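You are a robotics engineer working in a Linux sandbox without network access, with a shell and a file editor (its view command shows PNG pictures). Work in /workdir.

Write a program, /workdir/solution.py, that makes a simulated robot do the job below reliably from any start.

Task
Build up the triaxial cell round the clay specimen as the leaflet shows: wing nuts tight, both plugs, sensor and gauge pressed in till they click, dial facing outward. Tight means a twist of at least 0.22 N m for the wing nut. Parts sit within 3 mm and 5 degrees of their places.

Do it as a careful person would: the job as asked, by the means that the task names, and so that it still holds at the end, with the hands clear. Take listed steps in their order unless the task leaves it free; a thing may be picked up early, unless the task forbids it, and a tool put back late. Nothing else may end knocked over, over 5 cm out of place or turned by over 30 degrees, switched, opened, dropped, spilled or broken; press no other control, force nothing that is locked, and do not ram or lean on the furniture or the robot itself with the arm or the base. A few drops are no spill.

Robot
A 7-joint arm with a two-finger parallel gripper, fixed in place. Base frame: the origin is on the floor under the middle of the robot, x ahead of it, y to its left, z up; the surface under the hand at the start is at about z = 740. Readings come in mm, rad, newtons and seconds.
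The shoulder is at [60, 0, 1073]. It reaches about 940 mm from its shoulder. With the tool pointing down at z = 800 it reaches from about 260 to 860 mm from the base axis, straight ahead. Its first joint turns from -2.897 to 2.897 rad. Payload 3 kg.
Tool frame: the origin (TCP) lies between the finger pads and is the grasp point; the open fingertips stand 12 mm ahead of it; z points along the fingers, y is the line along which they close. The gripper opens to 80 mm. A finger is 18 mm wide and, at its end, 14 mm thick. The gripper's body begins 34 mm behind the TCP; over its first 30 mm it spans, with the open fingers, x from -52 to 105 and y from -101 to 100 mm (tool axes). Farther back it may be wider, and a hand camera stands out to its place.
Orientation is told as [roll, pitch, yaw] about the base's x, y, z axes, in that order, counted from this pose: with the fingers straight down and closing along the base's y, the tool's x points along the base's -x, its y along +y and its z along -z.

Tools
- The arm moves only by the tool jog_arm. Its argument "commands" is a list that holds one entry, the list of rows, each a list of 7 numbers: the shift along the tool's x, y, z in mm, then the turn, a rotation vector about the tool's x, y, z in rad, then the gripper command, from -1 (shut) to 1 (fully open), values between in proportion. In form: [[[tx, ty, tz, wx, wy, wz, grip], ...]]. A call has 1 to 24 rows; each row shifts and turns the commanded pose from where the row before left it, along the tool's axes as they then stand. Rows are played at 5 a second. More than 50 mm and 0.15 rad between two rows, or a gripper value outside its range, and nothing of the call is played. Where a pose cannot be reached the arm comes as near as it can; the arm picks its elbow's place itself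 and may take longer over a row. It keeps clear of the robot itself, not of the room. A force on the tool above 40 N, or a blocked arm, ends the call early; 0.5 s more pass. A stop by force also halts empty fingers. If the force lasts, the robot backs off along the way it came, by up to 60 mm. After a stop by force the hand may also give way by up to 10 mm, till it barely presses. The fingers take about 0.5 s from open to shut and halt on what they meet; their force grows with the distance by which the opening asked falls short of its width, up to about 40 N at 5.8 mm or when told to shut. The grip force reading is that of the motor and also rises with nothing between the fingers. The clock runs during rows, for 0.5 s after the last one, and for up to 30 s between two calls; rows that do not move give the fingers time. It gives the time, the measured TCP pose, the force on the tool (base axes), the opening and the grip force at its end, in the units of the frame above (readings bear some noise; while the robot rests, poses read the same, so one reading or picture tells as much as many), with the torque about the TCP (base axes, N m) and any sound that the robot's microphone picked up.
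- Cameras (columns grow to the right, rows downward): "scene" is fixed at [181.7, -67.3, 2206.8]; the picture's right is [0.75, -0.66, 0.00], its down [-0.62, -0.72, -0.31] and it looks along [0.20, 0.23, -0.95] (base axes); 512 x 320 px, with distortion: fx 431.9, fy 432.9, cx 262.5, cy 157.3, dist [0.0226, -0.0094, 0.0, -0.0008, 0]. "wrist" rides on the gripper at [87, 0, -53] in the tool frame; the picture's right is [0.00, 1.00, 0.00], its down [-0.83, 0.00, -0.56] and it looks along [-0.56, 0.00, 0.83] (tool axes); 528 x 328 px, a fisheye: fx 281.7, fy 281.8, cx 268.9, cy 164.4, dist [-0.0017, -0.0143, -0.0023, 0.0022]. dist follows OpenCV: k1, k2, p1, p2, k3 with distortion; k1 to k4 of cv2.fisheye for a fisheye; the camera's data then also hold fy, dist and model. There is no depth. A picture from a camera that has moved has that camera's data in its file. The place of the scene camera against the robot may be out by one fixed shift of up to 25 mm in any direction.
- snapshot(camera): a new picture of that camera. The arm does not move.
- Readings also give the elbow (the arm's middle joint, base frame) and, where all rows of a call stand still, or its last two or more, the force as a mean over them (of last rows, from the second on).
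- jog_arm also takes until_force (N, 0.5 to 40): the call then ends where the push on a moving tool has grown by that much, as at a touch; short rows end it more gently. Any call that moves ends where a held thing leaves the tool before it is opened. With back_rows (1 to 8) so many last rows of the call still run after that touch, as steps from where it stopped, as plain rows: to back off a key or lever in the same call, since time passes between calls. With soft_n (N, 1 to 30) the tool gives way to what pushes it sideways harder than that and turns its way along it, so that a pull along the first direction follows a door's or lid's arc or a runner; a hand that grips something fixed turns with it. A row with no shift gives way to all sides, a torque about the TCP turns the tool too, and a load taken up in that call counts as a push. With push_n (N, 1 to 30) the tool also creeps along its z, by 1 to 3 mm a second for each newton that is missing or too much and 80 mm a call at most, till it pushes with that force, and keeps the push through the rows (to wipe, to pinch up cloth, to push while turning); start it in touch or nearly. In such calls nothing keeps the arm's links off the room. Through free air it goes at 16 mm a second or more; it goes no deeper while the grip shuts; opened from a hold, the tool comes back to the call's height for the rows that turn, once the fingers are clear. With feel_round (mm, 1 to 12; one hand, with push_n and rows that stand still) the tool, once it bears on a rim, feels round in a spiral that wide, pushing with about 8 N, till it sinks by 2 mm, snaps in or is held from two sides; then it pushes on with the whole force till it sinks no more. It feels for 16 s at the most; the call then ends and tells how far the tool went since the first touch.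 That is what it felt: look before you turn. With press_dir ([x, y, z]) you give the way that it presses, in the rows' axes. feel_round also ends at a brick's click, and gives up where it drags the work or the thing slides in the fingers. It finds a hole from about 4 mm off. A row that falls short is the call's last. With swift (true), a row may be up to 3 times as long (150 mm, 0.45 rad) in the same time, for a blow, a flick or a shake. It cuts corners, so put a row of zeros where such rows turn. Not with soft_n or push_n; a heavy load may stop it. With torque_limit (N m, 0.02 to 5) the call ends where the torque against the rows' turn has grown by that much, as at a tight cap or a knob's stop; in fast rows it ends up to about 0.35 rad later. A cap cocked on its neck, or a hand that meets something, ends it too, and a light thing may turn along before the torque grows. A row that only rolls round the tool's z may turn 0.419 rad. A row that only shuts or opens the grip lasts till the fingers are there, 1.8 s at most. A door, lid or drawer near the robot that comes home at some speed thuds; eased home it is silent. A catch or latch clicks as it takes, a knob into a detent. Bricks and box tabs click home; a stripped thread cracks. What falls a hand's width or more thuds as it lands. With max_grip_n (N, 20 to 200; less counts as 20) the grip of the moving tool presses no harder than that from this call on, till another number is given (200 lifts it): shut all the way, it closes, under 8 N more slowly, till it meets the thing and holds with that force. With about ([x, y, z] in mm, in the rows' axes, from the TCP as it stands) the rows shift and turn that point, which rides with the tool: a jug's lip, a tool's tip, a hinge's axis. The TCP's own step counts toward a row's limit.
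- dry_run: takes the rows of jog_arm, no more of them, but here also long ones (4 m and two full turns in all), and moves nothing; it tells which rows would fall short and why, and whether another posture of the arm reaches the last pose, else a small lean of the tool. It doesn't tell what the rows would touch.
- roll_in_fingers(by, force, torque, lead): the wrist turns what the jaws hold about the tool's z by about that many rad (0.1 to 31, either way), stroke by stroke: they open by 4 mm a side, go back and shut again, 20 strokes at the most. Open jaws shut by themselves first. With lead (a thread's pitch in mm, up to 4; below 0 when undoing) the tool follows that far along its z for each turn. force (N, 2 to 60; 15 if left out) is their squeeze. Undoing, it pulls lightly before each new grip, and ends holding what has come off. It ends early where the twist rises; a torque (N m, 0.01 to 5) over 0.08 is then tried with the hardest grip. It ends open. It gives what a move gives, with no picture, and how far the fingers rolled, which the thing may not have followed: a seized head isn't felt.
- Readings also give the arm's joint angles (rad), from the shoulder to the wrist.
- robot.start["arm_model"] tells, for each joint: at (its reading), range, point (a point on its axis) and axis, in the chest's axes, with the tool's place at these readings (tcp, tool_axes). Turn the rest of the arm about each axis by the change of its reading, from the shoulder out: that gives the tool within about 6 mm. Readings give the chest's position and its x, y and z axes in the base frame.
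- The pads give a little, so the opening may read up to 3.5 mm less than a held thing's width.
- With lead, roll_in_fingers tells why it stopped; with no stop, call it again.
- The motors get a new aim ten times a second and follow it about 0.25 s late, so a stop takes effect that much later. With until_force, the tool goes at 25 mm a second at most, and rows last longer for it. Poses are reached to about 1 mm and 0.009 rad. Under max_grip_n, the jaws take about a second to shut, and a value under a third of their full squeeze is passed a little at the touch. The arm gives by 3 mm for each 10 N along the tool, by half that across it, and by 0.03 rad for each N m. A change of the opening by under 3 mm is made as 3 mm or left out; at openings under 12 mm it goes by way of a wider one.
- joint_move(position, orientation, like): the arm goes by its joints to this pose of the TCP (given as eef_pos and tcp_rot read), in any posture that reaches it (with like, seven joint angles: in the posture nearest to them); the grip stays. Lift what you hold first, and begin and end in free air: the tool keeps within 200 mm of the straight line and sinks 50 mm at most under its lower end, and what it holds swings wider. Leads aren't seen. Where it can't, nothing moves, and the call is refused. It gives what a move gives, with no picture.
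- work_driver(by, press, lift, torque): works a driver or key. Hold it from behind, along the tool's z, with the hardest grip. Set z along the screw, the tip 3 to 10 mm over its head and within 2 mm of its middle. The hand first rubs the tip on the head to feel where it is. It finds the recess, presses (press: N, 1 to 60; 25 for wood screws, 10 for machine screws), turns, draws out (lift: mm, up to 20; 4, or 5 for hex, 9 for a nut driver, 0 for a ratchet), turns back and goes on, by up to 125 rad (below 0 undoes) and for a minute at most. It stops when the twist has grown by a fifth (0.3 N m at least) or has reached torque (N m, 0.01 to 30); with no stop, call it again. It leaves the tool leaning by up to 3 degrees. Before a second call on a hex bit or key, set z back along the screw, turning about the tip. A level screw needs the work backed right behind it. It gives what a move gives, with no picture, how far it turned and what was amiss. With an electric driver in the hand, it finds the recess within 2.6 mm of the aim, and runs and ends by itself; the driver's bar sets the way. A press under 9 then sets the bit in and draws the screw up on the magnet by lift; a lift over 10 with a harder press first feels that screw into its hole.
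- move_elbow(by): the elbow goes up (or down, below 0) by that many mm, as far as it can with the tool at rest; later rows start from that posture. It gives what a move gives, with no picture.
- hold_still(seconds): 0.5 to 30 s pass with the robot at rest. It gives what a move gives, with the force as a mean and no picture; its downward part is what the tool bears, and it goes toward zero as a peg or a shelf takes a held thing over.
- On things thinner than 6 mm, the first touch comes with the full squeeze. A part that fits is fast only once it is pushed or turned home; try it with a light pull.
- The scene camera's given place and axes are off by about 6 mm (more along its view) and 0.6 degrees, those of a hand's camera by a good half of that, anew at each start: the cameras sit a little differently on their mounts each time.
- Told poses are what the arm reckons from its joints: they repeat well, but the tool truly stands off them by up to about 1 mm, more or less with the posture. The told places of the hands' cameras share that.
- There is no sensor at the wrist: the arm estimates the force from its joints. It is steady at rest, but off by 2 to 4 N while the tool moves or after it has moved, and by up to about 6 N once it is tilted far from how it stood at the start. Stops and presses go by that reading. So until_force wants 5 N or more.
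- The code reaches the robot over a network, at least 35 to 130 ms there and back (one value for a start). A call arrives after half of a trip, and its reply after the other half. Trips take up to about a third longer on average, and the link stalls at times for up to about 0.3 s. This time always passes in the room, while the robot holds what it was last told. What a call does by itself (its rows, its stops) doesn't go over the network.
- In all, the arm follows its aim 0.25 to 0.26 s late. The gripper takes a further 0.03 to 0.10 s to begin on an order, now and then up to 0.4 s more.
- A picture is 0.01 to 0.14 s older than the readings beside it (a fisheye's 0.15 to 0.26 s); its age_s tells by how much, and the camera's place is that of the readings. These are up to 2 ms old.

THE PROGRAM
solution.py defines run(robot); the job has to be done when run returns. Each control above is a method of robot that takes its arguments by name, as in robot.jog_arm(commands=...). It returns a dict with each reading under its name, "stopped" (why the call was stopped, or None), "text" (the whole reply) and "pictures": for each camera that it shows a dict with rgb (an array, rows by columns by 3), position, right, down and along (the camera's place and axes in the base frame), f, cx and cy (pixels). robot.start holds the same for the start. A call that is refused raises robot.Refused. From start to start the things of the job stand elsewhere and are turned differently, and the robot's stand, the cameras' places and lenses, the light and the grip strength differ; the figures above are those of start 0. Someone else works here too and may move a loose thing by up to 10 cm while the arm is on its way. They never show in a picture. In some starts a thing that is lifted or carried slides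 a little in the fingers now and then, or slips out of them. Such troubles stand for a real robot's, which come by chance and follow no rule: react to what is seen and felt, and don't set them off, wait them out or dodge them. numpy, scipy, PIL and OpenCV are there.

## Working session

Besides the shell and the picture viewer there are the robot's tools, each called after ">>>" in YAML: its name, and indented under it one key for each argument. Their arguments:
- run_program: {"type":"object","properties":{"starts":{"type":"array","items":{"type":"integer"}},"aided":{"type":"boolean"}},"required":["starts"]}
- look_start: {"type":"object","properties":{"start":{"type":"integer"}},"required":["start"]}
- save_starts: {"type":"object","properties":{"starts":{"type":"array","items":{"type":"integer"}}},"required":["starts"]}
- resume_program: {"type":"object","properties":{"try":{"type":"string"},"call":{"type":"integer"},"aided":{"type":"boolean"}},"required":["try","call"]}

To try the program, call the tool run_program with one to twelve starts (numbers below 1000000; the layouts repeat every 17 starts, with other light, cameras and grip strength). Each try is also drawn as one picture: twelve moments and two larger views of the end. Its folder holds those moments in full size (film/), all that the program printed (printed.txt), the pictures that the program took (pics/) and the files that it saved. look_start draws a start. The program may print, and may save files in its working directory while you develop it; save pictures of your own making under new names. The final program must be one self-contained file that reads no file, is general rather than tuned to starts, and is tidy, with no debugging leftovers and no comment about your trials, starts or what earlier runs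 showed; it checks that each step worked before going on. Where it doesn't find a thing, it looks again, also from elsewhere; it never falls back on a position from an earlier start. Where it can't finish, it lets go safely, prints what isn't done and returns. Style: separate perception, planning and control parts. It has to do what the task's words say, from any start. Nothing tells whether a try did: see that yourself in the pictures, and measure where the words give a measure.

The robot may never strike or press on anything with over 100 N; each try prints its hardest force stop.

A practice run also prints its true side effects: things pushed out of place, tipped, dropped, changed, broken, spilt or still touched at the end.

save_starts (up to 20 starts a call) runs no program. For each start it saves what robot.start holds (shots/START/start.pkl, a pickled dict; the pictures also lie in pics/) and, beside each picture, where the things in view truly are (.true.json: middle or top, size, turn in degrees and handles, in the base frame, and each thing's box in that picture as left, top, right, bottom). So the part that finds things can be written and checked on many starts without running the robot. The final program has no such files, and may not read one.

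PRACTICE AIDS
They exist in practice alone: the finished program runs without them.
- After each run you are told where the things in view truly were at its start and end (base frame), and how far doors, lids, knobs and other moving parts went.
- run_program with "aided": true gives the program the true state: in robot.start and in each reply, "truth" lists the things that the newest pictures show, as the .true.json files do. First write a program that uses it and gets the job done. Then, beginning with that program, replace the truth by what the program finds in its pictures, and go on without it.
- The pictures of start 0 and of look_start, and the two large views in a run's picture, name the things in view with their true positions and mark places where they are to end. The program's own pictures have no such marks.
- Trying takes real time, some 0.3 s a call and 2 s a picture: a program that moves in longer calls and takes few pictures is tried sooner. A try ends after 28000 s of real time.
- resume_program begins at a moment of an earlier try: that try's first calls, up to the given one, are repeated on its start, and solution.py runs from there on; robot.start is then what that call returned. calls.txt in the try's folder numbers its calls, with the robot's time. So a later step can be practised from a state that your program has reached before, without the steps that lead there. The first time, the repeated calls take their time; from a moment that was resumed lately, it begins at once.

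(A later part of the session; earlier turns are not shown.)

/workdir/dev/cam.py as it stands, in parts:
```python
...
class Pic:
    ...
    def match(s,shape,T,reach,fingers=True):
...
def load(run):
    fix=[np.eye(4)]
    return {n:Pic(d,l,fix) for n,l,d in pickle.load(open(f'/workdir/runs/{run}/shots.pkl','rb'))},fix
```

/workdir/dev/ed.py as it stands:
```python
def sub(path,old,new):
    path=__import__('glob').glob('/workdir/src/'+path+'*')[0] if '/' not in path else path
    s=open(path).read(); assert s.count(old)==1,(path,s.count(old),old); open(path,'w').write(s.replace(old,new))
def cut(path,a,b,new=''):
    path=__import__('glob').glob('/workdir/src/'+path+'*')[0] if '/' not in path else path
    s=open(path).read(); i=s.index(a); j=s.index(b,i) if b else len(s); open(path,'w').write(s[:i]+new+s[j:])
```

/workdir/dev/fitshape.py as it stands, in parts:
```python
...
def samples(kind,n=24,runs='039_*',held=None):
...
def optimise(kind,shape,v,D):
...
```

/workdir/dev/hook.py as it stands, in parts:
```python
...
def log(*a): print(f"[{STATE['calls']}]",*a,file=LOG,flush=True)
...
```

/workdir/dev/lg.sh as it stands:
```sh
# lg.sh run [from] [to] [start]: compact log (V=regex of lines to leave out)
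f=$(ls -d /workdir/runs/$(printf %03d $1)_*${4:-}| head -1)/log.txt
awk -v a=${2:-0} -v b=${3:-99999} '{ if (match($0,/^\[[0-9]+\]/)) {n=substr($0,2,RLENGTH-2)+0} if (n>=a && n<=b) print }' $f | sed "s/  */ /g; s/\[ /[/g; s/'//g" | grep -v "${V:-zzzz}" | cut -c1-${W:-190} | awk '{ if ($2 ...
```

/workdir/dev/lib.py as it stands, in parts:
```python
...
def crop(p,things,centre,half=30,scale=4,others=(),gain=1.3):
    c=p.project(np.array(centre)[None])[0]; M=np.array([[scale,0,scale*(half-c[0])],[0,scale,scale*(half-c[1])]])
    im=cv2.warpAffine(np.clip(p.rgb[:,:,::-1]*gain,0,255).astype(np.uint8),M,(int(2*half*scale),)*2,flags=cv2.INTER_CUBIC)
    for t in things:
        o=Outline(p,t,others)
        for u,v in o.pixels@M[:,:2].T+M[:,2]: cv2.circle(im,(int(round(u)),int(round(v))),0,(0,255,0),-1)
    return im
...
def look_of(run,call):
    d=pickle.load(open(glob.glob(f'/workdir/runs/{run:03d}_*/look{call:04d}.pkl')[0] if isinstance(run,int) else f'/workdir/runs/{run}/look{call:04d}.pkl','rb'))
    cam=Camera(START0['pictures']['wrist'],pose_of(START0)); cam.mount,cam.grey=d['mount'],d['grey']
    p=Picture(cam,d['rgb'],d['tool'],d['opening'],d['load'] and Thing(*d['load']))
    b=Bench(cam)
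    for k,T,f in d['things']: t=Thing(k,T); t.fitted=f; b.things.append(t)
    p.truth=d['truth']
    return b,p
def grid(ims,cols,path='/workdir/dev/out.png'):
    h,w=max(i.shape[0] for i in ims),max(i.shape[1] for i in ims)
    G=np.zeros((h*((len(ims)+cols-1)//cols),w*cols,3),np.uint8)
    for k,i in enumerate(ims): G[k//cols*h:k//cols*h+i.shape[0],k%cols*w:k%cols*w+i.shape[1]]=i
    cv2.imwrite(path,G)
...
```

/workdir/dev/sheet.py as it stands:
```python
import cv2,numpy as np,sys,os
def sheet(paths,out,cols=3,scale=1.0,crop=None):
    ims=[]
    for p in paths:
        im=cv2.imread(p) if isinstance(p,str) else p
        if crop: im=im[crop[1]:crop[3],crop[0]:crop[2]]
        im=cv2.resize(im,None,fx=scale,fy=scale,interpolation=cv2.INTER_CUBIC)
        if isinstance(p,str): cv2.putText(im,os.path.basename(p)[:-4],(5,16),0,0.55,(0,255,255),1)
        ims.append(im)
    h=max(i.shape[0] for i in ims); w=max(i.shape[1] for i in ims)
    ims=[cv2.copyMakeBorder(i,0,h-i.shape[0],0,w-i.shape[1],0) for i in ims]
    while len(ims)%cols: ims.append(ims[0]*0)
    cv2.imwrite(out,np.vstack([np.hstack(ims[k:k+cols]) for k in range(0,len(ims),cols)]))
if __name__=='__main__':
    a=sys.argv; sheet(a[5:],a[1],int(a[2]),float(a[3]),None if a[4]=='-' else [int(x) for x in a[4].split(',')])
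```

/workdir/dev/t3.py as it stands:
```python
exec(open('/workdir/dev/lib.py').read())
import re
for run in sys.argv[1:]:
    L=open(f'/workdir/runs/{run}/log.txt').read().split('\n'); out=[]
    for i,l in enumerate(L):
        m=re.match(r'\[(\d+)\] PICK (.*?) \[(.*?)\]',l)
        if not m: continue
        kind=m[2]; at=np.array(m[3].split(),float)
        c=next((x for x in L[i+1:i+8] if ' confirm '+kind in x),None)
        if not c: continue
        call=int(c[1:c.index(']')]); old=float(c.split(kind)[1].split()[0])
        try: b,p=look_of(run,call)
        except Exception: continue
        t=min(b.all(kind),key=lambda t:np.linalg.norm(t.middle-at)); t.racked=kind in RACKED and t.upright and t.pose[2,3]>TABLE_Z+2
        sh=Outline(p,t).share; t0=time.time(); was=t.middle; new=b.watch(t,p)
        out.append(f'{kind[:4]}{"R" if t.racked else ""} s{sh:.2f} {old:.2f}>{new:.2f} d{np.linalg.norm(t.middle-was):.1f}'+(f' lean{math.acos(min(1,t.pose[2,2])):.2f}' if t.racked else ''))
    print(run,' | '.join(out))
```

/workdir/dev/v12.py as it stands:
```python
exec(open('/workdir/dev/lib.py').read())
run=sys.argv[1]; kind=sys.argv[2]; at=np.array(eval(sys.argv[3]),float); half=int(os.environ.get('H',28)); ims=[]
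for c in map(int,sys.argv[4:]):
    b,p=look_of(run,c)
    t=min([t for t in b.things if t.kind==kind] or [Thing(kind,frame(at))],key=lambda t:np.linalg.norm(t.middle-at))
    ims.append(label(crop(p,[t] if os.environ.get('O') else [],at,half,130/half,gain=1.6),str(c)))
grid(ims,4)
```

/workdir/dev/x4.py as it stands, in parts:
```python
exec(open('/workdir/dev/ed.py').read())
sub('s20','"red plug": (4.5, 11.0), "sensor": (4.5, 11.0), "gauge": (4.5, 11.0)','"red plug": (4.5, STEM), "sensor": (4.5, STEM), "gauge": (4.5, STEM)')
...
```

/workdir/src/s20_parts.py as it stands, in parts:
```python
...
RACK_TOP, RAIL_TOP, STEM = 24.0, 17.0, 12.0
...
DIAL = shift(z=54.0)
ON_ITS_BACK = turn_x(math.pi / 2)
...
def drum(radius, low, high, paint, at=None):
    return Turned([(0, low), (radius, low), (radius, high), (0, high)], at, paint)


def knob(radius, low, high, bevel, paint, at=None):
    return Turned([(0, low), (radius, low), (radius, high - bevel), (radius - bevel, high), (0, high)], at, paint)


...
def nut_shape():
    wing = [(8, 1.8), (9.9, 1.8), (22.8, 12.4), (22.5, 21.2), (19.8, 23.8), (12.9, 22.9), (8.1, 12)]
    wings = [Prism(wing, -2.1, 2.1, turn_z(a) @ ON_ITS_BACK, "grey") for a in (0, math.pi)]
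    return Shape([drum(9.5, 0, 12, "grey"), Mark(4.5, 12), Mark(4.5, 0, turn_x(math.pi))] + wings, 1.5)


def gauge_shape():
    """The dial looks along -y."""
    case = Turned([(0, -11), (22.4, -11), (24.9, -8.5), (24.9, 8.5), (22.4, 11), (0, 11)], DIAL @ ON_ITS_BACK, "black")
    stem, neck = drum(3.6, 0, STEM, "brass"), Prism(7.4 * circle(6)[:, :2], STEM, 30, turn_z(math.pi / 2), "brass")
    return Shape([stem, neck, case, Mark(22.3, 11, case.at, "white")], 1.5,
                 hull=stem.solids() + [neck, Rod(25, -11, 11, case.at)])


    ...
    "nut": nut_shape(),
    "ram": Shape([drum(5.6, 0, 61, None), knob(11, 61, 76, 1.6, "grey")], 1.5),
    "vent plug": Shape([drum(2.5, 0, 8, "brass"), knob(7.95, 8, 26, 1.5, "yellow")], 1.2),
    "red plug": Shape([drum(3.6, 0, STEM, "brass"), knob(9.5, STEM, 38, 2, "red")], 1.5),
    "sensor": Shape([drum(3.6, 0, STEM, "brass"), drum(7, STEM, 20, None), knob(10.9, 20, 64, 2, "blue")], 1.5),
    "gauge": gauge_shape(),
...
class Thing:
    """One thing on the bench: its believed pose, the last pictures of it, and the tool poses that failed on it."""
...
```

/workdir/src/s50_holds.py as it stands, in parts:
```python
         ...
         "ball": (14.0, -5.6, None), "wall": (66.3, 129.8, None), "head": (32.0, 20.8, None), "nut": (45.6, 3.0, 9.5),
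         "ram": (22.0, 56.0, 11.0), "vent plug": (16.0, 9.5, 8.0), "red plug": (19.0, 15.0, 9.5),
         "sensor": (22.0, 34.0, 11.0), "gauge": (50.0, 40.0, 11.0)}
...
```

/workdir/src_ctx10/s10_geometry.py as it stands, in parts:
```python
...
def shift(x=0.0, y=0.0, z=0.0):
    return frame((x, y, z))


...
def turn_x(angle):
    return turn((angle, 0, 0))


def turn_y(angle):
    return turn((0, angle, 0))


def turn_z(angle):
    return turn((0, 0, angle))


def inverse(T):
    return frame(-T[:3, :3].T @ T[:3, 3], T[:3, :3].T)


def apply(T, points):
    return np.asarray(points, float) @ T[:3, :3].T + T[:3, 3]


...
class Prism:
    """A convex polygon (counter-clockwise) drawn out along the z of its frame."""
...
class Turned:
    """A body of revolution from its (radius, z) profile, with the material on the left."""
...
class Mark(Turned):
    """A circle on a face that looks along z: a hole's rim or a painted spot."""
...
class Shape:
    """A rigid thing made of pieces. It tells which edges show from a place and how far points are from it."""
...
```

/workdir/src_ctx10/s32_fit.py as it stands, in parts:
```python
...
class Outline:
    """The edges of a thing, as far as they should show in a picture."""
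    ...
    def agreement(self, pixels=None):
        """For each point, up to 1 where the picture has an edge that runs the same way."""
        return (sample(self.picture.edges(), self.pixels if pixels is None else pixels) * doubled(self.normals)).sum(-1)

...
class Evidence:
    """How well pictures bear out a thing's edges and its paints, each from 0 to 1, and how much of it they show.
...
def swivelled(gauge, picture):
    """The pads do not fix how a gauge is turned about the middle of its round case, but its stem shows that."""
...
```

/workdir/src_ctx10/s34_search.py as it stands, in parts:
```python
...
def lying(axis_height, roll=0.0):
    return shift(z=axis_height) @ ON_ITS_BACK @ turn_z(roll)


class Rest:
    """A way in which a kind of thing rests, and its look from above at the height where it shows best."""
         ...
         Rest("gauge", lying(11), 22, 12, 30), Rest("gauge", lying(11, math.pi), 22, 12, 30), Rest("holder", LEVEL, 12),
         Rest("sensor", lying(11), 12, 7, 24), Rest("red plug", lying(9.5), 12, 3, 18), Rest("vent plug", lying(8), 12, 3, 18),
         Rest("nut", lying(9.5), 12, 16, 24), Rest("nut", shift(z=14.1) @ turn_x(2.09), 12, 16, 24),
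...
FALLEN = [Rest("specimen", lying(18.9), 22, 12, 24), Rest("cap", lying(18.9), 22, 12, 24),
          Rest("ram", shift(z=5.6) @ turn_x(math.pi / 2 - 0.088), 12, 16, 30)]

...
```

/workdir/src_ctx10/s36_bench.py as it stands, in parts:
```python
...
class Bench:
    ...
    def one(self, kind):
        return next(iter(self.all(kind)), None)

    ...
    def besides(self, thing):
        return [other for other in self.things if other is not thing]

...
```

View /workdir/dev/out.png

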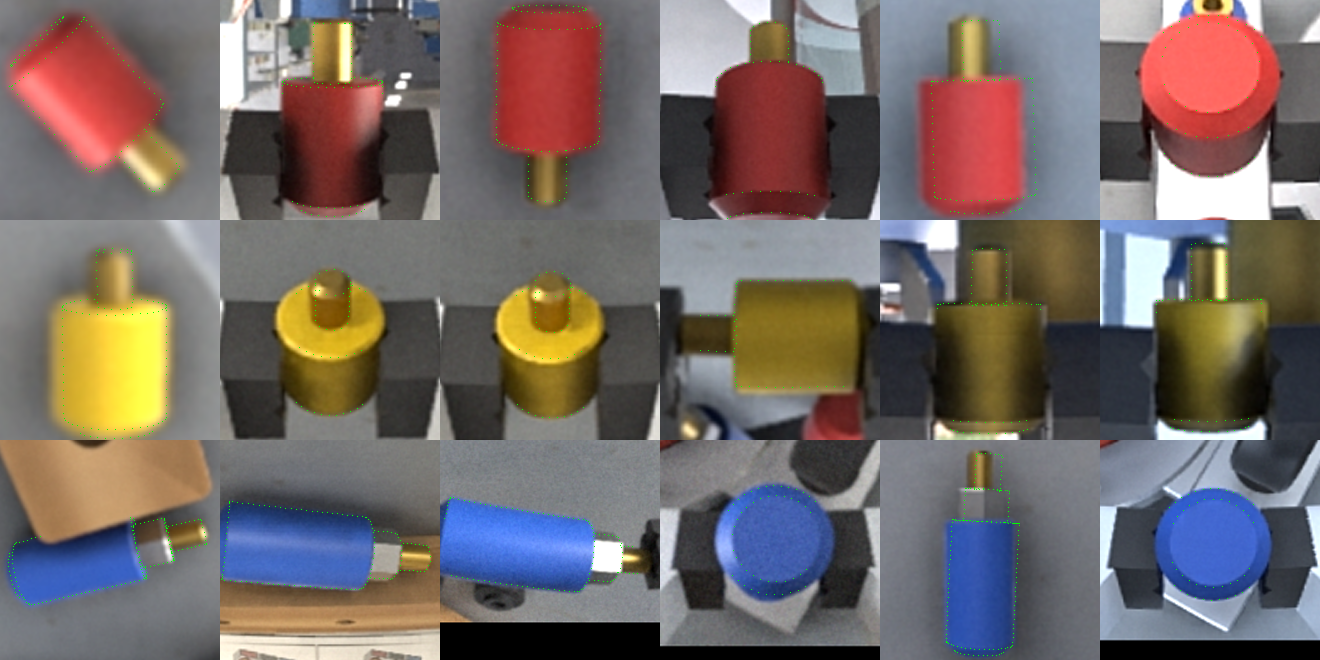

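```bash
cd /workdir; python3 - <<'E'
import pickle,glob,collections
C=collections.defaultdict(collections.Counter)
for f in glob.glob('/workdir/runs/039_start83/look*.pkl'):
    for t in pickle.load(open(f,'rb'))['truth']: C[t['name']][tuple(t['size'])]+=1
for k,v in C.items(): print(k,v.most_common(2))
E
cat > dev/t9.py <<'E'
__name__='x'
exec(open('/workdir/dev/fitshape.py').read())
def stem(r,l,b): return Turned([(0,0),(r-b,0),(r,b),(r,l),(0,l)],None,'brass')
ims=[]
ims+=optimise('red plug',lambda v:Shape([stem(v['r'],12,v['b']),knob(v['R'],12,38,v['c'],'red')],1.5),dict(r=3.6,b=0.8,R=9.9,c=3),samples('red plug'))
ims+=optimise('vent plug',lambda v:Shape([stem(v['r'],8,v['b']),knob(v['R'],8,26,v['c'],'yellow')],1.2),dict(r=2.5,b=0.7,R=7.95,c=2),samples('vent plug'))
ims+=optimise('sensor',lambda v:Shape([stem(v['r'],12,v['b']),drum(v['h'],12,v['m'],None),knob(v['R'],v['m'],64,v['c'],'blue')],1.5),dict(r=3.6,b=0.8,h=7,m=22,R=10.9,c=2.5),samples('sensor'))
ims+=optimise('ram',lambda v:Shape([drum(v['r'],0,v['l'],None),knob(v['R'],v['l'],76,v['c'],'grey')],1.5),dict(r=5.6,l=61,R=11,c=1.6),samples('ram'))
def nut(v):
    wing=[(8,v['a']),(v['b'],v['a']),(v['c'],v['d']),(v['e'],v['f']),(v['g'],v['h']),(v['i'],v['j']),(v['k'],12)]
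    wings=[Prism(wing,-v['t'],v['t'],turn_z(a)@ON_ITS_BACK,'grey') for a in (0,math.pi)]
    return Shape([drum(v['R'],0,v['H'],'grey'),Mark(v['m'],v['H']),Mark(v['m'],0,turn_x(math.pi))]+wings,1.5)
ims+=optimise('nut',nut,dict(R=9.5,H=12,m=4.5,t=2.1,a=1.8,b=9.9,c=22.8,d=12.4,e=22.5,f=21.2,g=19.8,h=23.8,i=12.9,j=22.9,k=8.1),samples('nut',40,held=True))
grid(ims,6)
E
python3 dev/t9.py
```

```text
cell base [((176.0, 228.0, 193.0), 170)]
red sealing ring [((114.0, 114.0, 5.0), 170)]
clay specimen [((38.0, 38.0, 76.0), 170)]
porous disc [((38.0, 38.0, 7.0), 254)]
brass loading cap [((38.0, 38.0, 20.0), 170)]
clear cell wall [((104.0, 104.0, 145.0), 170)]
blue cell head [((132.0, 132.0, 46.0), 170)]
loading ram [((22.0, 22.0, 76.0), 170)]
wing nut [((46.0, 19.0, 24.0), 680)]
yellow vent plug [((16.0, 16.0, 26.0), 170)]
blue pressure sensor [((22.0, 22.0, 64.0), 170)]
pressure gauge [((50.0, 22.0, 79.0), 143)]
red blanking plug [((20.0, 20.0, 38.0), 66)]
steel ball [((14.0, 14.0, 14.0), 47)]
red plug 31 0.595
   0.602 {'r': 3.85, 'b': 0.3, 'R': 9.9, 'c': 3.25}
vent plug 28 0.609
   0.628 {'r': 2.75, 'b': 0.7, 'R': 7.45, 'c': 1.5}
sensor 32 0.549
   0.599 {'r': 4.1, 'b': 0.05, 'h': 7.5, 'm': 21.5, 'R': 10.4, 'c': 2.5}
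ram 37 0.481
   0.52 {'r': 5.85, 'l': 60.75, 'R': 11, 'c': 2.1}
nut 52 0.449
   0.555 {'R': 9.5, 'H': 12, 'm': 5.0, 't': 2.6, 'a': 0.8, 'b': 9.9, 'c': 22.8, 'd': 12.4, 'e': 22.5, 'f': 21.2, 'g': 19.8, 'h': 23.8, 'i': 12.4, 'j': 22.9, 'k': 8.6}
```

View /workdir/dev/out.png

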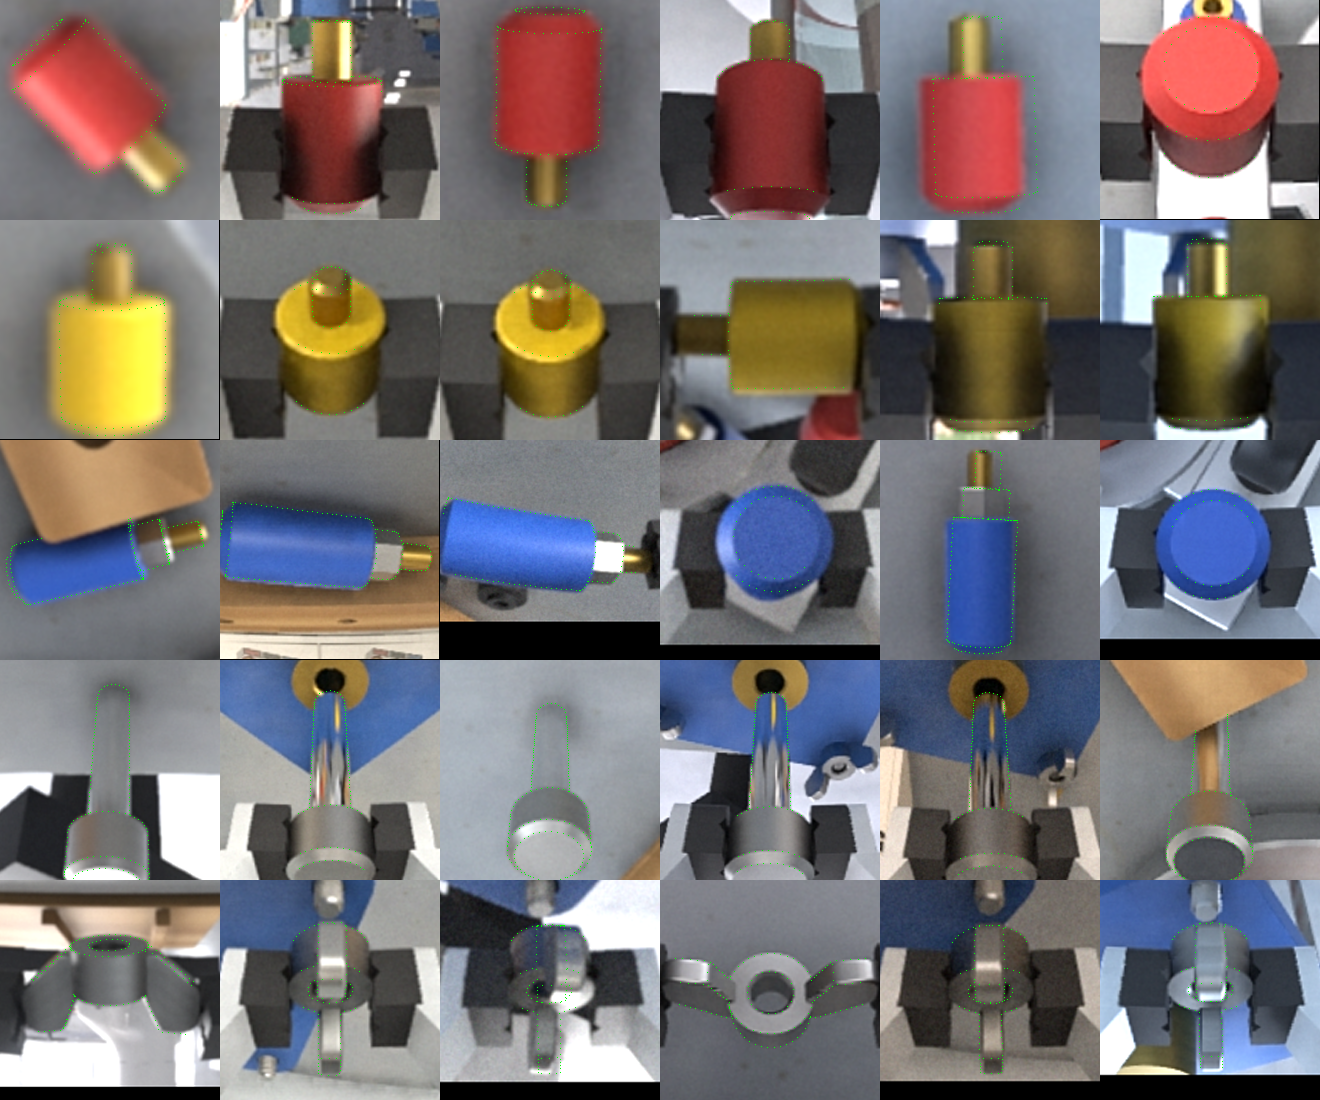

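```bash
cd /workdir; cat > dev/x5.py <<'E'
exec(open('/workdir/dev/ed.py').read())
sub('s20','wing = [(8, 1.8), (9.9, 1.8), (22.8, 12.4), (22.5, 21.2), (19.8, 23.8), (12.9, 22.9), (8.1, 12)]','wing = [(8, 1.0), (9.9, 1.0), (22.8, 12.4), (22.5, 21.2), (19.8, 23.8), (12.4, 22.9), (8.5, 12)]')
sub('s20','Prism(wing, -2.1, 2.1,','Prism(wing, -2.5, 2.5,')
sub('s20','Mark(4.5, 12), Mark(4.5, 0,','Mark(4.8, 12), Mark(4.8, 0,')
sub('s20','drum(5.6, 0, 61, None), knob(11, 61, 76, 1.6, "grey")','drum(5.8, 0, 61, None), knob(11, 61, 76, 2, "grey")')
sub('s20','drum(2.5, 0, 8, "brass"), knob(7.95, 8, 26, 1.5, "yellow")','drum(2.7, 0, 8, "brass"), knob(7.8, 8, 26, 1.7, "yellow")')
sub('s20','drum(3.6, 0, STEM, "brass"), knob(9.5, STEM, 38, 2, "red")','drum(3.8, 0, STEM, "brass"), knob(9.9, STEM, 38, 3, "red")')
sub('s20','drum(3.6, 0, STEM, "brass"), drum(7, STEM, 20, None), knob(10.9, 20, 64, 2, "blue")','drum(3.8, 0, STEM, "brass"), drum(7.4, STEM, 22, None), knob(10.8, 22, 64, 2.5, "blue")')
sub('s20','drum(3.6, 0, STEM, "brass"), Prism','drum(3.7, 0, STEM, "brass"), Prism')
sub('s50','"red plug": (19.0, 15.0, 9.5)','"red plug": (20.0, 15.0, 10.0)')
sub('s34','Rest("red plug", lying(9.5)','Rest("red plug", lying(10)')
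sub('s34','Rest("ram", shift(z=5.6)','Rest("ram", shift(z=5.8)')
E
python3 dev/x5.py; grep -n '5\.6\|9\.5\|2\.1' src/s[3-6]* | cut -c1-150; (python3 dev/t3.py 039_start76 > /tmp/a.txt 2>&1 &  python3 dev/t3.py 039_start83 >/tmp/b.txt 2>&1; wait); cat /tmp/a.txt /tmp/b.txt; V='zzz' N=60 W=170 bash dev/lg.sh 39 695 860 76
```

```text
src/s32_fit.py:62:             ((9.55, 16.2, -8), (9.55, 23.4, -19)), ((9.55, 8.5, -8), (9.55, 15.6, -19)), ((6, 7.9, -6.2), (-6, 7.9, -6.2))]
src/s32_fit.py:259:    shifts = np.mgrid[-12:12.1:0.75, -12:12.1:0.75, -14:14.1:2].reshape(3, -1).T
src/s34_search.py:67:         Rest("nut", lying(9.5), 12, 16, 24), Rest("nut", shift(z=14.1) @ turn_x(2.09), 12, 16, 24),
src/s50_holds.py:10:         "ball": (14.0, -5.6, None), "wall": (66.3, 129.8, None), "head": (32.0, 20.8, None), "nut": (45.6, 3.0, 9.5),
src/s50_holds.py:11:         "ram": (22.0, 56.0, 11.0), "vent plug": (16.0, 9.5, 8.0), "red plug": (20.0, 15.0, 10.0),
src/s52_plan.py:36:TOPPLING = [shift(z=9.5 * abs(math.sin(tilt))) @ turn_x(tilt) @ spin for tilt in (0.0, -0.22, 0.22, -0.48, 0.48) for spin in HALF_T
src/s66_job.py:110:            rim = apply(part.pose, 49.5 * circle(4) + WALL_HEIGHT * UP)
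039_start76 ring s1.00 0.64>0.64 d0.5 | disc s1.00 0.70>0.70 d0.3 | spec s1.00 0.63>0.63 d0.1 | disc s1.00 0.66>0.66 d0.4 | cap s1.00 0.64>0.64 d0.4 | ball s1.00 0.34>0.34 d0.9 | wall s0.96 0.27>0.27 d0.9 | head s1.00 0.61>0.61 d0.3 | nut s1.00 0.29>0.32 d0.2 | nut s1.00 0.29>0.39 d0.4 | nut s1.00 0.30>0.30 d0.3 | nut s1.00 0.28>0.31 d1.7 | nut s1.00 0.24>0.25 d0.3 | nut s1.00 0.24>0.25 d2.8 | nut s1.00 0.37>0.40 d0.7 | nut s1.00 0.47>0.39 d1.3 | nut s1.00 0.46>0.25 d3.2 | nut s1.00 0.46>0.38 d1.3 | nut s1.00 0.24>0.24 d2.9 | nut s1.00 0.41>0.24 d0.7 | nut s1.00 0.31>0.32 d1.6 | vent s1.00 0.50>0.45 d0.3 | vent s1.00 0.43>0.50 d2.7 | ram s1.00 0.26>0.30 d0.2 | red  s1.00 0.41>0.41 d0.8 | gaug s1.00 0.16>0.25 d6.6 | gaug s1.00 0.50>0.32 d0.9 | gaug s1.00 0.54>0.37 d0.2 | gaugR s1.00 0.21>0.30 d6.5 lean0.24 | gaugR s1.00 0.39>0.32 d0.7 lean0.00 | sens s1.00 0.35>0.42 d2.7
039_start83 ring s1.00 0.55>0.55 d0.2 | disc s1.00 0.69>0.69 d0.4 | spec s1.00 0.60>0.60 d1.1 | disc s1.00 0.69>0.69 d0.2 | cap s1.00 0.60>0.60 d0.2 | ball s1.00 0.41>0.41 d1.7 | wall s0.98 0.13>0.13 d0.2 | head s0.97 0.55>0.55 d0.9 | nut s1.00 0.38>0.42 d1.9 | nut s1.00 0.13>0.15 d3.6 | nut s1.00 0.26>0.27 d0.8 | nut s1.00 0.23>0.26 d1.6 | nut s1.00 0.24>0.25 d0.4 | nut s1.00 0.12>0.14 d2.3 | nut s1.00 0.28>0.27 d0.4 | nut s1.00 0.07>0.11 d4.2 | nut s1.00 0.14>0.12 d0.5 | vent s1.00 0.16>0.19 d1.3 | vent s1.00 0.39>0.38 d4.0 | ram s1.00 0.16>0.18 d0.3 | red  s1.00 0.38>0.34 d0.5 | red  s1.00 0.30>0.33 d4.4 | red  s1.00 0.51>0.40 d0.6 | gaug s1.00 0.29>0.30 d0.2 | gaug s1.00 0.40>0.39 d1.4 | gaugR s1.00 0.24>0.35 d1.3 lean0.00 | sens s1.00 0.31>0.39 d1.7 | sensR s1.00 0.26>0.35 d1.4 lean0.00
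 | L-6.9 [0.20.2]
[700] RUN DOWN True 0.8
[700] SITS True [-0.4 0.1 0.8]
[700] CHECKPOINT wing nut 3 t 1117.0 cpu 199
[700] PICK nut [720.5 323.6 749.5] cost 45 tilt 15 15 -> set None w 38 False 49.0
[705] confirm nut 0.37 moved [-0.8 0.3 0. ] 0.007 TB [0.3 0.2 -0.5] t90 y-86
[708] confirm nut 0.55 moved [-0.1 0.1 0. ] 0.003 TB [0.4 0.1 -0.5] t90 y-86 | L-0.1 [-0.30.4]
[715] TROUBLE pick the fingers did not get the nut
[715] LOSE nut [719.6 323.9 749.5]
[716] SEEK LOST nut [719.6 323.9 740. ]
[733] confirm leaflet 0.76 moved [-0.3 1.4 0. ] 0.001 
[733] confirm rack 0.88 moved [-0.6 0.3 0. ] 0.0 
[745] adopt nut [717.5 313.1 749.5] (array([718.2, 314. , 748.5]), np.float64(1.38), [-0.24, 0.96, -0.1], TB [-1.2 -1. 0.5] t90 y-62) 
[745] found [718.2 314. 748.5] 1.38 TB [-1.2 -1. 0.5] t90 y-62
[745] PICK nut [718.2 314. 748.5] cost 45 tilt 15 15 -> set None w 38 False 49.0
[751] confirm nut 0.47 moved [-0.1 0.1 0. ] 0.008 TB [-1.1 -1. 0.5] t90 y-62
[754] confirm nut 0.45 moved [-0.8 -0.5 -0.3] 0.111 TB [-0.3 -0.2 -0.3] t90 y-62 | L0.5 [0.70.1]
[761] TROUBLE pick the fingers did not get the nut
[761] LOSE nut [717.3 313.2 749.3]
[762] SEEK LOST nut [717.3 313.2 740. ]
[779] confirm leaflet 0.77 moved [0.5 -0.2 0. ] 0.001 
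[779] confirm rack 0.86 moved [0. -0.1 0. ] 0.0 
[791] adopt nut [684.6 307.9 749.5] (array([683.9, 308.5, 750.7]), np.float64(1.44), [-0.24, 0.97, -0.0], TB [0.1 -0.5 -1.7] t90 y61) 
[791] found [683.9 308.5 750.7] 1.44 TB [0.1 -0.5 -1.7] t90 y61
[791] PICK nut [683.9 308.5 750.7] cost 52 tilt 15 15 -> set None w 34 False 45.0
[796] join [687. 316.7 960.5] F [-0.6, 1.6, 1.6] w 79.9 []
[799] confirm nut 0.46 moved [0.1 -0.1 -0. ] 0.007 TB [-0. -0.4 -1.7] t90 y61
[802] confirm nut 0.38 moved [0.2 -0.3 -0.9] 3.082 TB [-0.1 0.1 -0.5] t90 y61 | L0.4 [-0.7-0.2]
[809] TROUBLE pick the fingers did not get the nut
[809] LOSE nut [684.1 307.9 749.5]
[810] SEEK LOST nut [684.1 307.9 740. ]
[827] confirm leaflet 0.73 moved [0.1 0.1 0. ] 0.001 
[827] confirm rack 0.87 moved [0. 0.4 0. ] 0.0 
[839] adopt nut [693.2 309.3 749.5] (array([693. , 308.9, 749.5]), np.float64(1.35), [-0.0, 1.0, -0.0], TB [-0. 0.1 -0.5] t90 y130) 
[839] found [693. 308.9 749.5] 1.35 TB [-0. 0.1 -0.5] t90 y130
[839] PICK nut [693. 308.9 749.5] cost 44 tilt 15 15 -> set None w 14 False 25.0
[844] join [708.6 298.8 909.2] F [-0.4, 1.6, -1.0] w 79.9 []
[847] confirm nut 0.46 moved [0.2 0.1 -0. ] 0.008 TB [-0.2 -0.1 -0.5] t90 y130
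[850] confirm nut 0.51 moved [0.1 -0.2 0. ] 0.007 TB [-0.2 0.1 -0.5] t90 y130 | L0.1 [-0.-0.1]
[857] picked True 13.7
```

```bash
cd /workdir; cat > dev/mk.py <<'E'
import glob,re,sys
for run in sorted(glob.glob('/workdir/runs/'+sys.argv[1])):
    try: L=open(run+'/log.txt').read().split('\n')
    except: continue
    out=[]
    for i,l in enumerate(L):
        m=re.match(r'\[(\d+)\] PICK (.*?) \[.*cost (\d+) tilt (\d+).* w (\S+) False',l)
        if m and m[5]!='45.6':
            r=next((x for x in L[i+1:i+12] if 'picked' in x or 'TROUBLE' in x),'')
            if 'picked False' not in r: out.append(f"{m[2]} w{m[5]} c{m[3]} t{m[4]} {'ok '+r.split()[-1] if 'picked' in r else r[-22:]}")
    if out: print(run[-11:],'; '.join(out))
E
python3 dev/mk.py '03[6-9]_*'; V='confirm leaf' N=60 W=170 bash dev/lg.sh 39 280 420 79
```

```text
036_start51 red plug w30 c21 t30 ug is not where it was; nut w19.0 c26 t24 ok 17.9; nut w19.0 c25 t24 ok 17.9; nut w19.0 c25 t24 ok 17.9; nut w19.0 c25 t24 ok 17.9; nut w19.0 c25 t24 ok 17.9; nut w19.0 c25 t24 ok 17.9
036_start55 nut w46 c45 t15 ok 44.2
036_start59 nut w14 c47 t30 ok 14.0
036_start63 red plug w35 c49 t0 ok 37.2
037_start52 nut w46 c52 t15 ok 44.5
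037_start56 vent plug w16 c34 t0 ok 14.6
037_start57 nut w38 c45 t0 ped out of the fingers
037_start58 nut w38 c50 t30 ok 35.4
037_start61 nut w38 c43 t0 ok 16.0; vent plug w24 c33 t0 ok 25.0; red plug w30 c34 t30 ug is not where it was; red plug w30 c35 t30 ug is not where it was
8_start1003 red plug w30 c21 t30 ok 28.6; nut w46 c32 t30 ok 44.2; nut w46 c49 t45 ok 44.0; nut w46 c65 t45  there is no way there; sensor w62 c16 t0 ok 63.6; sensor w62 c17 t0 ok 63.6; sensor w62 c17 t0 ok 63.6
8_start1006 red plug w35 c47 t0 ok 37.1; red plug w35 c56 t0 ok 37.1; gauge w50 c49 t30 ok 49.0
8_start1012 nut w14 c47 t30 ok 13.8; nut w38 c47 t26 rs did not get the nut; nut w14 c45 t15 ok 14.0; nut w46 c47 t32 ut is not where it was
038_start52 nut w46 c51 t15 ok 44.5; red plug w35 c30 t0 ok 37.2; sensor w22 c37 t30 ok 21.0
038_start53 nut w46 c43 t0 ok 43.8
038_start59 nut w38 c45 t15 ok 37.2; vent plug w24 c34 t15 ok 25.2
038_start65 red plug w27 c26 t30 ok 26.6; gauge w50 c55 t30 ok 48.2
039_start68 red plug w30 c21 t30 ok 28.4; nut w46 c32 t30 ok 44.6; vent plug w24 c34 t30 ok 25.2; sensor w63 c31 t0 ok 63.4
039_start70 nut w46 c30 t15 ok 43.4; sensor w63 c36 t30 ok 63.4
039_start72 nut w46 c44 t15 ok 44.3; sensor w63 c31 t0 ok 63.4
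039_start76 nut w38 c45 t15 rs did not get the nut; nut w38 c45 t15 rs did not get the nut; nut w34 c52 t15 rs did not get the nut; nut w14 c44 t15 ok 13.7; vent plug w24 c35 t15 ok 25.2
039_start77 nut w14 c37 t45 ok 13.0
039_start79 gauge w50 c18 t0 e fingers at the gauge; gauge w50 c18 t0 e fingers at the gauge; gauge w50 c20 t30 ok 49.2; vent plug w24 c40 t0 ok 25.2
039_start80 nut w46 c31 t30 ok 44.4; red plug w35 c49 t0 ok 37.0
039_start83 vent plug w26 c46 t15 ok 25.2

[283] confirm base 0.26 moved [-0.1 -0.3 -0. ] 0.001 TB [-0.4 0. 0.8] t0 y-105
[283] confirm disc 0.35 moved [1. -1.1 -0. ] 0.002 TB [0.4 -0.4 -0.5] t0 y-139
[283] SITS True [1.1 -0.8 0. ]
[283] CHECKPOINT upper disc t 430.5 cpu 139
[283] ASIDE nut
[283] aside False
[283] ASIDE gauge
[283] PICK gauge [355.4 -401.5 751. ] cost 18 tilt 0 0 -> set None w 50 False 61.0
[288] confirm gauge 0.25 moved [-7. 51.9 -0. ] 0.96 
[288] picked False 80.0
[288] PICK gauge [352.6 -385.6 751. ] cost 18 tilt 0 0 -> set None w 50 False 61.0
[293] confirm gauge 0.4 moved [-0.4 -0.5 1.4] 0.14 
[293] picked False 80.0
[293] PICK gauge [352.2 -386.1 753. ] cost 18 tilt 0 0 -> set None w 50 False 61.0
[298] confirm gauge 0.47 moved [-0.1 -0.1 0. ] 0.003 
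[301] confirm gauge 0.4 moved [-0. -0.1 0. ] 0.002 TB [-0.1 0.1 1. ] t88 y65 | L6.2 [0.30.1]
[305] TROUBLE pick something is in the way of the fingers at the gauge
[306] LOOK ROUND [315.3 -372.3 752.4]
[320] confirm rack 0.59 moved [0.2 0.2 0. ] 0.0 
[320] confirm cap 0.87 moved [0. -0.1 0. ] 0.004 TB [-0.7 -0.4 -0. ] t0 y-69
[320] confirm holder 0.67 moved [0.5 -0.2 -0. ] 0.0 
[320] confirm gauge 0.36 moved [0.6 -0.6 0. ] 0.0 
[320] confirm ram 0.2 moved [0.2 -0.4 -0. ] 0.0 TB [-0.3 -0.5 0.8] t0 y-5
[320] PICK gauge [352.7 -386.7 753. ] cost 18 tilt 0 0 -> set None w 50 False 61.0
[325] confirm gauge 0.26 moved [-0.5 -1.1 0. ] 0.014 
[328] confirm gauge 0.42 moved [0.1 -0.2 0. ] 0.003  | L6.7 [-0.1-0.3]
[332] TROUBLE pick something is in the way of the fingers at the gauge
[333] LOOK ROUND [315.4 -374.3 752.4]
[346] confirm rack 0.59 moved [-0.2 -0.1 0. ] 0.0 
[346] confirm cap 0.88 moved [0. -0.1 0. ] 0.002 TB [-0.7 -0.3 -0. ] t0 y-69
[346] confirm holder 0.68 moved [-0.3 -0.2 0. ] 0.0 
[346] confirm gauge 0.41 moved [0.9 0.5 0. ] 0.005 
[346] confirm ram 0.24 moved [0.1 -0. 0. ] 0.0 TB [-0.4 -0.5 0.8] t0 y-5
[346] aside True
[346] ASIDE nut
[346] aside False
[346] ASIDE gauge
[346] PICK gauge [353.3 -387.1 753. ] cost 20 tilt 30 30 -> set None w 50 False 61.0
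[351] confirm gauge 0.23 moved [-1.6 -1.9 0. ] 0.055 
[354] confirm gauge 0.27 moved [-0. -0.5 0. ] 0.01  | L0.4 [0.3-0.2]
[361] picked True 49.2
[367] in hand gauge TB [0.2 -1.1 0.9] t88 y-84
[370] in hand gauge TB [0. -1.6 1.2] t88 y-84 | L-1.3 [0.8-1.
[375] aside True
[375] ASIDE nut
[375] PICK nut [348. -347.7 748.2] cost 19 tilt 0 0 -> set None w 45.6 False 56.6
[380] confirm nut 0.0 moved [0. 0. 0.] 0.0 TB [-2. -83.3 0.8] t90 y84
[380] TROUBLE pick the nut is not where it was
[380] LOSE nut [348. -347.7 748.2]
[381] SEEK LOST nut [348. -347.7 740. ]
[398] confirm rack 0.5 moved [0.5 0.1 0. ] 0.0 
[398] confirm cap 0.83 moved [0.2 0.4 -0. ] 0.006 TB [-0.9 -0.7 -0. ] t0 y-69
[398] confirm holder 0.7 moved [0.3 0.3 -0. ] 0.002 
[398] confirm ram 0.33 moved [0. 0.2 -0. ] 0.0 TB [-0.4 -0.7 0.8] t0 y-5
[410] adopt nut [345.9 -429.9 749.5] (array([346.1, -430.1, 749.5]), np.float64(1.32), [-0.0, 1.0, -0.0], TB [-0.1 -0.9 -0.5] t90 y84) 
[410] found [346.1 -430.1 749.5] 1.32 TB [-0.1 -0.9 -0.5] t90 y84
[410] aside True
[410] PICK cap [343.9 -350.3 750. ] cost 12 tilt 0 0 -> set base w 38.0 True 49.0
[416] confirm cap 0.51 moved [-0.3 -0. 0. ] 0.001 TB [-0.7 -0.7 -0. ] t0 y-69
```

```bash
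cd /workdir; V='confirm leaf' N=24 W=170 bash dev/lg.sh 39 1103 1200 68; V='confirm leaf' N=30 W=170 bash dev/lg.sh 39 1284 1345 72;  V='confirm leaf' N=12 W=170 bash dev/lg.sh 39 863 890 83; H=80 O=1 python3 dev/v12.py 039_start83 nut 579,434,936 868; cp dev/out.png dev/a.png; python3 - <<'E'
exec(open('/workdir/dev/lib.py').read())
b,p=look_of('039_start72',1303); h=b.one('head')
print(Outline(p,h).share, Outline(p,h,b.besides(h)).share, Evidence(h,[p],b.besides(h)).__dict__)
im=crop(p,[h],apply(p.pose,(0,0,100)),264,1.5,b.besides(h),1.2)[140:650]
a=cv2.imread('/workdir/dev/a.png')[:,:260]
grid([im,a],2)
E
```

```text
[1103] TIGHT True
[1103] CHECKPOINT tight t 1924.5 cpu 289
[1103] PICK vent plug [361.9 157. 748. ] cost 31 tilt 30 60 -> press head w 16.0 True 27.0
[1108] confirm vent plug 0.41 moved [-0.8 0.4 -0. ] 0.032 TB [0.5 0.6 0. ] t90 y-82
[1111] confirm vent plug 0.65 moved [0.2 0.1 0. ] 0.014 TB [0.4 0.5 0. ] t90 y-82 | L0.9 [0.6-0.1]
[1117] picked True 14.4
[1121] join [479.1 234.3 1240.1] F [1.4, 1.6, -0.6] w 14.4 []
[1121] TROUBLE place there is no way there
[1121] PUT BACK
[1127] in hand vent plug TB [-0.2 -0.2 -0.4] t90 y-178
[1130] in hand vent plug TB [-0.5 0.6 -0.3] t90 y180 | L0.3 [0.0.2]
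[1135] LOOK ROUND [517.2 401.8 916.4]
[1148] confirm base 0.59 moved [-0.2 -1.1 -0. ] 0.006 TB [0. -0.3 0.7] t0 y-48
[1148] PICK vent plug [361.6 157.5 748. ] cost 34 tilt 30 30 -> set None w 24 False 35.0
[1153] confirm vent plug 0.34 moved [-3.7 0.1 0. ] 0.114 TB [-1.3 -0.7 -0. ] t90 y-172
[1156] confirm vent plug 0.54 moved [0.5 -0.2 0. ] 3.142 TB [0.2 -0.3 -0. ] t90 y-172 | L0.5 [-0.20.3]
[1163] picked True 25.2
[1168] in hand vent plug TB [0.4 0. 0.2] t90 y-153
[1171] in hand vent plug TB [0.6 -0.3 0.4] t90 y-153 | L0.1 [0.50.1]
[1176] PICK vent plug [345. 540. 748.] cost 16 tilt 50 40 -> press head w 16.0 True 27.0
[1181] confirm vent plug 0.41 moved [-2.2 -1.9 0. ] 0.042 TB [0.7 0.7 -0. ] t90 y-153
[1184] confirm vent plug 0.67 moved [0.1 -0. 0. ] 0.006 TB [0.6 0.7 -0. ] t90 y-153 | L0.5 [0.10.5]
[1191] picked True 14.8

[1288] confirm sensor 0.28 moved [0.6 -3.9 -0. ] 3.142 TB [-0.6 0.7 0. ] t90 y-89
[1291] confirm sensor 0.48 moved [0.1 -0.2 -0. ] 0.003 TB [-0.8 0.8 0. ] t90 y-89 | L0.3 [0.40.4]
[1298] picked True 21.0
[1303] in hand sensor TB [0.4 0.3 -0.6] t0 y-27
[1303] confirm head 0.0 moved [0. 0. 0.] 0.0 TB [0. 0.9 -0.1] t0 y104
[1303] TROUBLE place the head is not where it was
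[1303] PUT BACK
[1309] in hand sensor TB [-1.4 0.3 -0.1] t90 y-89
[1312] in hand sensor TB [-0.7 0.3 0.4] t90 y-89 | L-0.2 [0.20.
[1318] LOOK ROUND [574.6 322.6 767. ]
[1331] confirm rack 0.7 moved [0.7 -0.1 0. ] 0.002 
[1331] PICK sensor [615.8 -18.8 751. ] cost 14 tilt 30 60 -> press base w 22.0 True 33.0
[1336] confirm sensor 0.27 moved [-3.2 2.6 0. ] 3.142 TB [2.4 1.3 0. ] t90 y-90
[1336] picked False 80.0
[1336] PICK sensor [612.6 -16.3 751. ] cost 14 tilt 30 60 -> press base w 22.0 True 33.0
[1341] confirm sensor 0.45 moved [-0.1 -0.1 -0. ] 0.002 TB [2.5 1.3 0. ] t90 y-90
[1344] confirm sensor 0.47 moved [-0.2 -0.1 0. ] 0.002 TB [2.8 1.3 -0. ] t90 y-90

[863] TIGHT True
[868] confirm nut 0.0 moved [0. 0. 0.] 0.0 TB [0.8 1.4 0.5] t0 y-136
[868] TROUBLE tighten_nut the nut is not where it was
[869] LOOK ROUND [579.2 433.6 936.5]
[887] confirm nut 0.1 moved [0.1 2.2 -0. ] 2.935 TB [0.7 -0.8 0.5] t0 y-136
0.47297297297297297 0.40202702702702703 {'seen': 0.40202702702702703, 'edges': 0.3911601925680094, 'paint': 0.0}
```

View /workdir/dev/out.png

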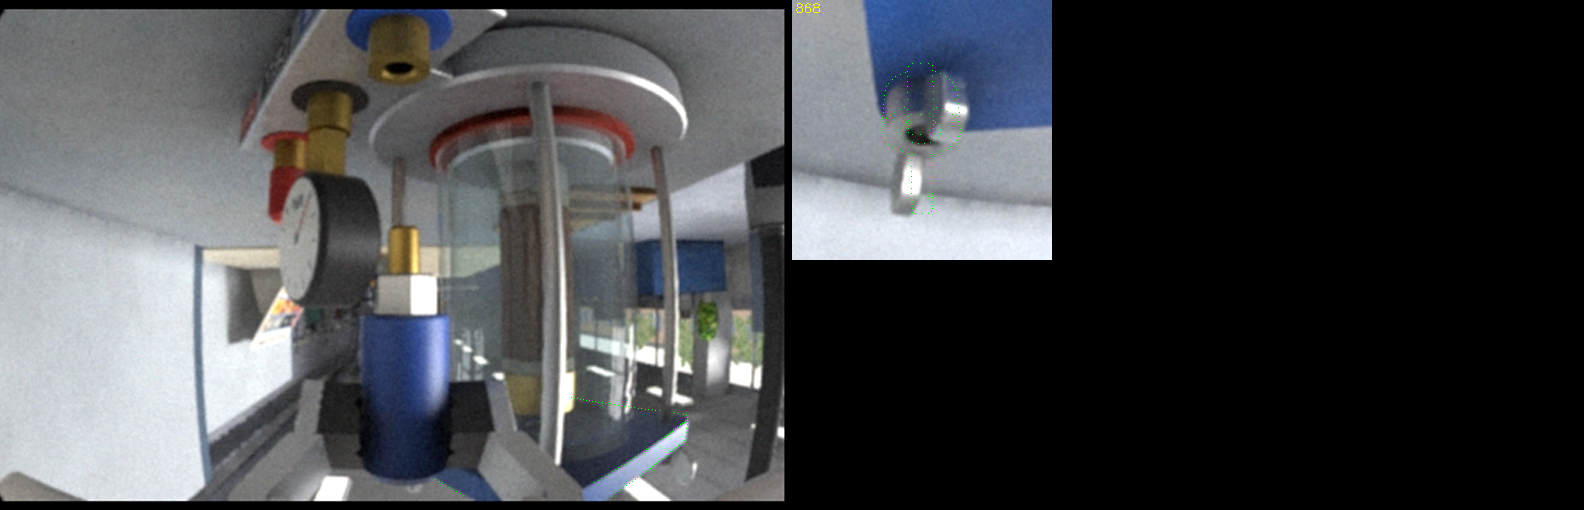

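```bash
cd /workdir; cat > dev/t10.py <<'E'
exec(open('/workdir/dev/lib.py').read())
S=pickle.load(open('/workdir/dev/gauges.pkl','rb'))
for run,c,held,T,tr in S:
    if not held: continue
    b,p=look_of(run,c); g=p.load; p.load=None
    def stem_merit(trial):
        outline = Outline(p, trial)
        return outline.agreement()[apply(inverse(trial.pose), outline.points)[:, 2] < 26].sum() if len(outline.points) else 0
    trials = [Thing('gauge', g.pose @ DIAL @ turn_y(a) @ inverse(DIAL)) for a in np.linspace(-0.4, 0.4, 81)]
    m = np.convolve(list(map(stem_merit, trials)), (0.25, 0.5, 0.25), "same")
    n=swivelled(g,p); e=lambda t:np.round(np.array(tr['centre'])-t.middle,1)[:2]
    print(run[-2:],c,'t',tr['tilt'],'peak %.2f max %.0f nom %.0f'%((m.argmax()-40)/100,m.max(),m[40]),e(g),*(('SW',e(n)) if n is not g else ()),end=' | ')
E
python3 dev/t10.py
```

```text
68 1323 t 90 peak -0.01 max 21 nom 19 [-1.2 -0.8] | 68 1326 t 90 peak -0.02 max 22 nom 19 [-1.5 -0.9] | 68 1350 t 0 peak 0.00 max 37 nom 37 [ 0.1 -0.3] | 68 1353 t 0 peak 0.00 max 38 nom 38 [ 0.1 -0.1] | 68 1378 t 0 peak 0.00 max 27 nom 27 [-0.4 -0.7] | 68 1381 t 0 peak 0.00 max 18 nom 18 [-0.6 -0.6] | 70 1353 t 0 peak 0.01 max 39 nom 36 [-0.2 -0. ] | 70 1356 t 0 peak 0.01 max 38 nom 36 [-0.5  0.2] | 72 1219 t 1 peak 0.02 max 34 nom 32 [0.6 0.9] | 72 1222 t 1 peak 0.01 max 32 nom 31 [0.7 1.6] | 72 1250 t 0 peak 0.01 max 15 nom 15 [-1.1  0.7] | 76 1280 t 2 peak -0.02 max 24 nom 16 [ 1.3 -0.4] SW [ 1.5 -0.3] | 76 1283 t 2 peak 0.00 max 22 nom 22 [ 1.1 -0.9] | 76 1317 t 2 peak 0.00 max 18 nom 18 [-0.4 -0.6] | 77 1191 t 0 peak 0.00 max 36 nom 36 [ 0.3 -0. ] | 77 1194 t 0 peak 0.00 max 34 nom 34 [0.3 0.3] | 77 1218 t 0 peak -0.01 max 23 nom 22 [1.8 0.6] | 77 1221 t 0 peak -0.01 max 17 nom 17 [1.4 0.3] | 79 367 t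 88 peak -0.04 max 13 nom 2 [ 0.4 -1.1] SW [ 0.3 -0.5] | 79 370 t 88 peak -0.04 max 10 nom 2 [ 0.2 -1.6] | 79 1311 t 0 peak -0.21 max 0 nom -0 [ 0.1 -0.5] | 79 1314 t 0 peak -0.20 max 0 nom 0 [ 0.1 -0.4] | 79 1340 t 0 peak -0.01 max 24 nom 24 [ 1.1 -1.1] | 79 1343 t 0 peak 0.00 max 24 nom 24 [ 1. -1.] | 81 1120 t 0 peak 0.00 max 23 nom 23 [-0.3  0.3] | 81 1123 t 0 peak 0.00 max 17 nom 17 [ 0.1 -0.4] | 83 1162 t 0 peak -0.01 max 38 nom 34 [0.  0.2] | 83 1165 t 0 peak -0.01 max 35 nom 30 [-0.2 -0.4] | 83 1227 t 90 peak -0.16 max 41 nom 20 [-1.5 -1.3] SW [ 0.8 -1.2] | 83 1230 t 90 peak -0.03 max 18 nom 2 [-0.  -1.3] SW [ 0.4 -1.3] | 83 1297 t 0 peak -0.01 max 18 nom 17 [0.1 0.5] | 83 1300 t 0 peak -0.01 max 14 nom 11 [0.7 0.9] | 52 1140 t 90 peak -0.01 max 18 nom 13 [-1.4  0.8] SW [-1.5  0.7] | 52 1143 t 90 peak -0.01 max 19 nom 13 [-1.7  0.4] SW [-1.8  0.3] | 52 1165 t 0 peak 0.00 max 33 nom 33 [-0.5 -0.3] | 52 1168 t 0 peak 0.00 max 29 nom 29 [-0.5 -0.2] | 52 1193 t 0 peak 0.00 max 32 nom 32 [-0.6 -1.3] | 52 1196 t 0 peak 0.00 max 25 nom 25 [-0.6 -1.1] | 65 1286 t 90 peak -0.02 max 44 nom 35 [-0.8 -0.7] SW [-0.7 -1. ] | 65 1289 t 90 peak -0.02 max 41 nom 32 [-0.8 -0.8] SW [-0.6 -1.1] | 65 1312 t 1 peak -0.01 max 33 nom 31 [-0.2 -0.4] | 65 1315 t 1 peak -0.01 max 30 nom 28 [-0.4 -0.1] | 65 1339 t 0 peak 0.00 max 29 nom 29 [ 0.4 -0. ] | 65 1342 t 0 peak 0.00 max 17 nom 17 [0.5 0.4] | 
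```

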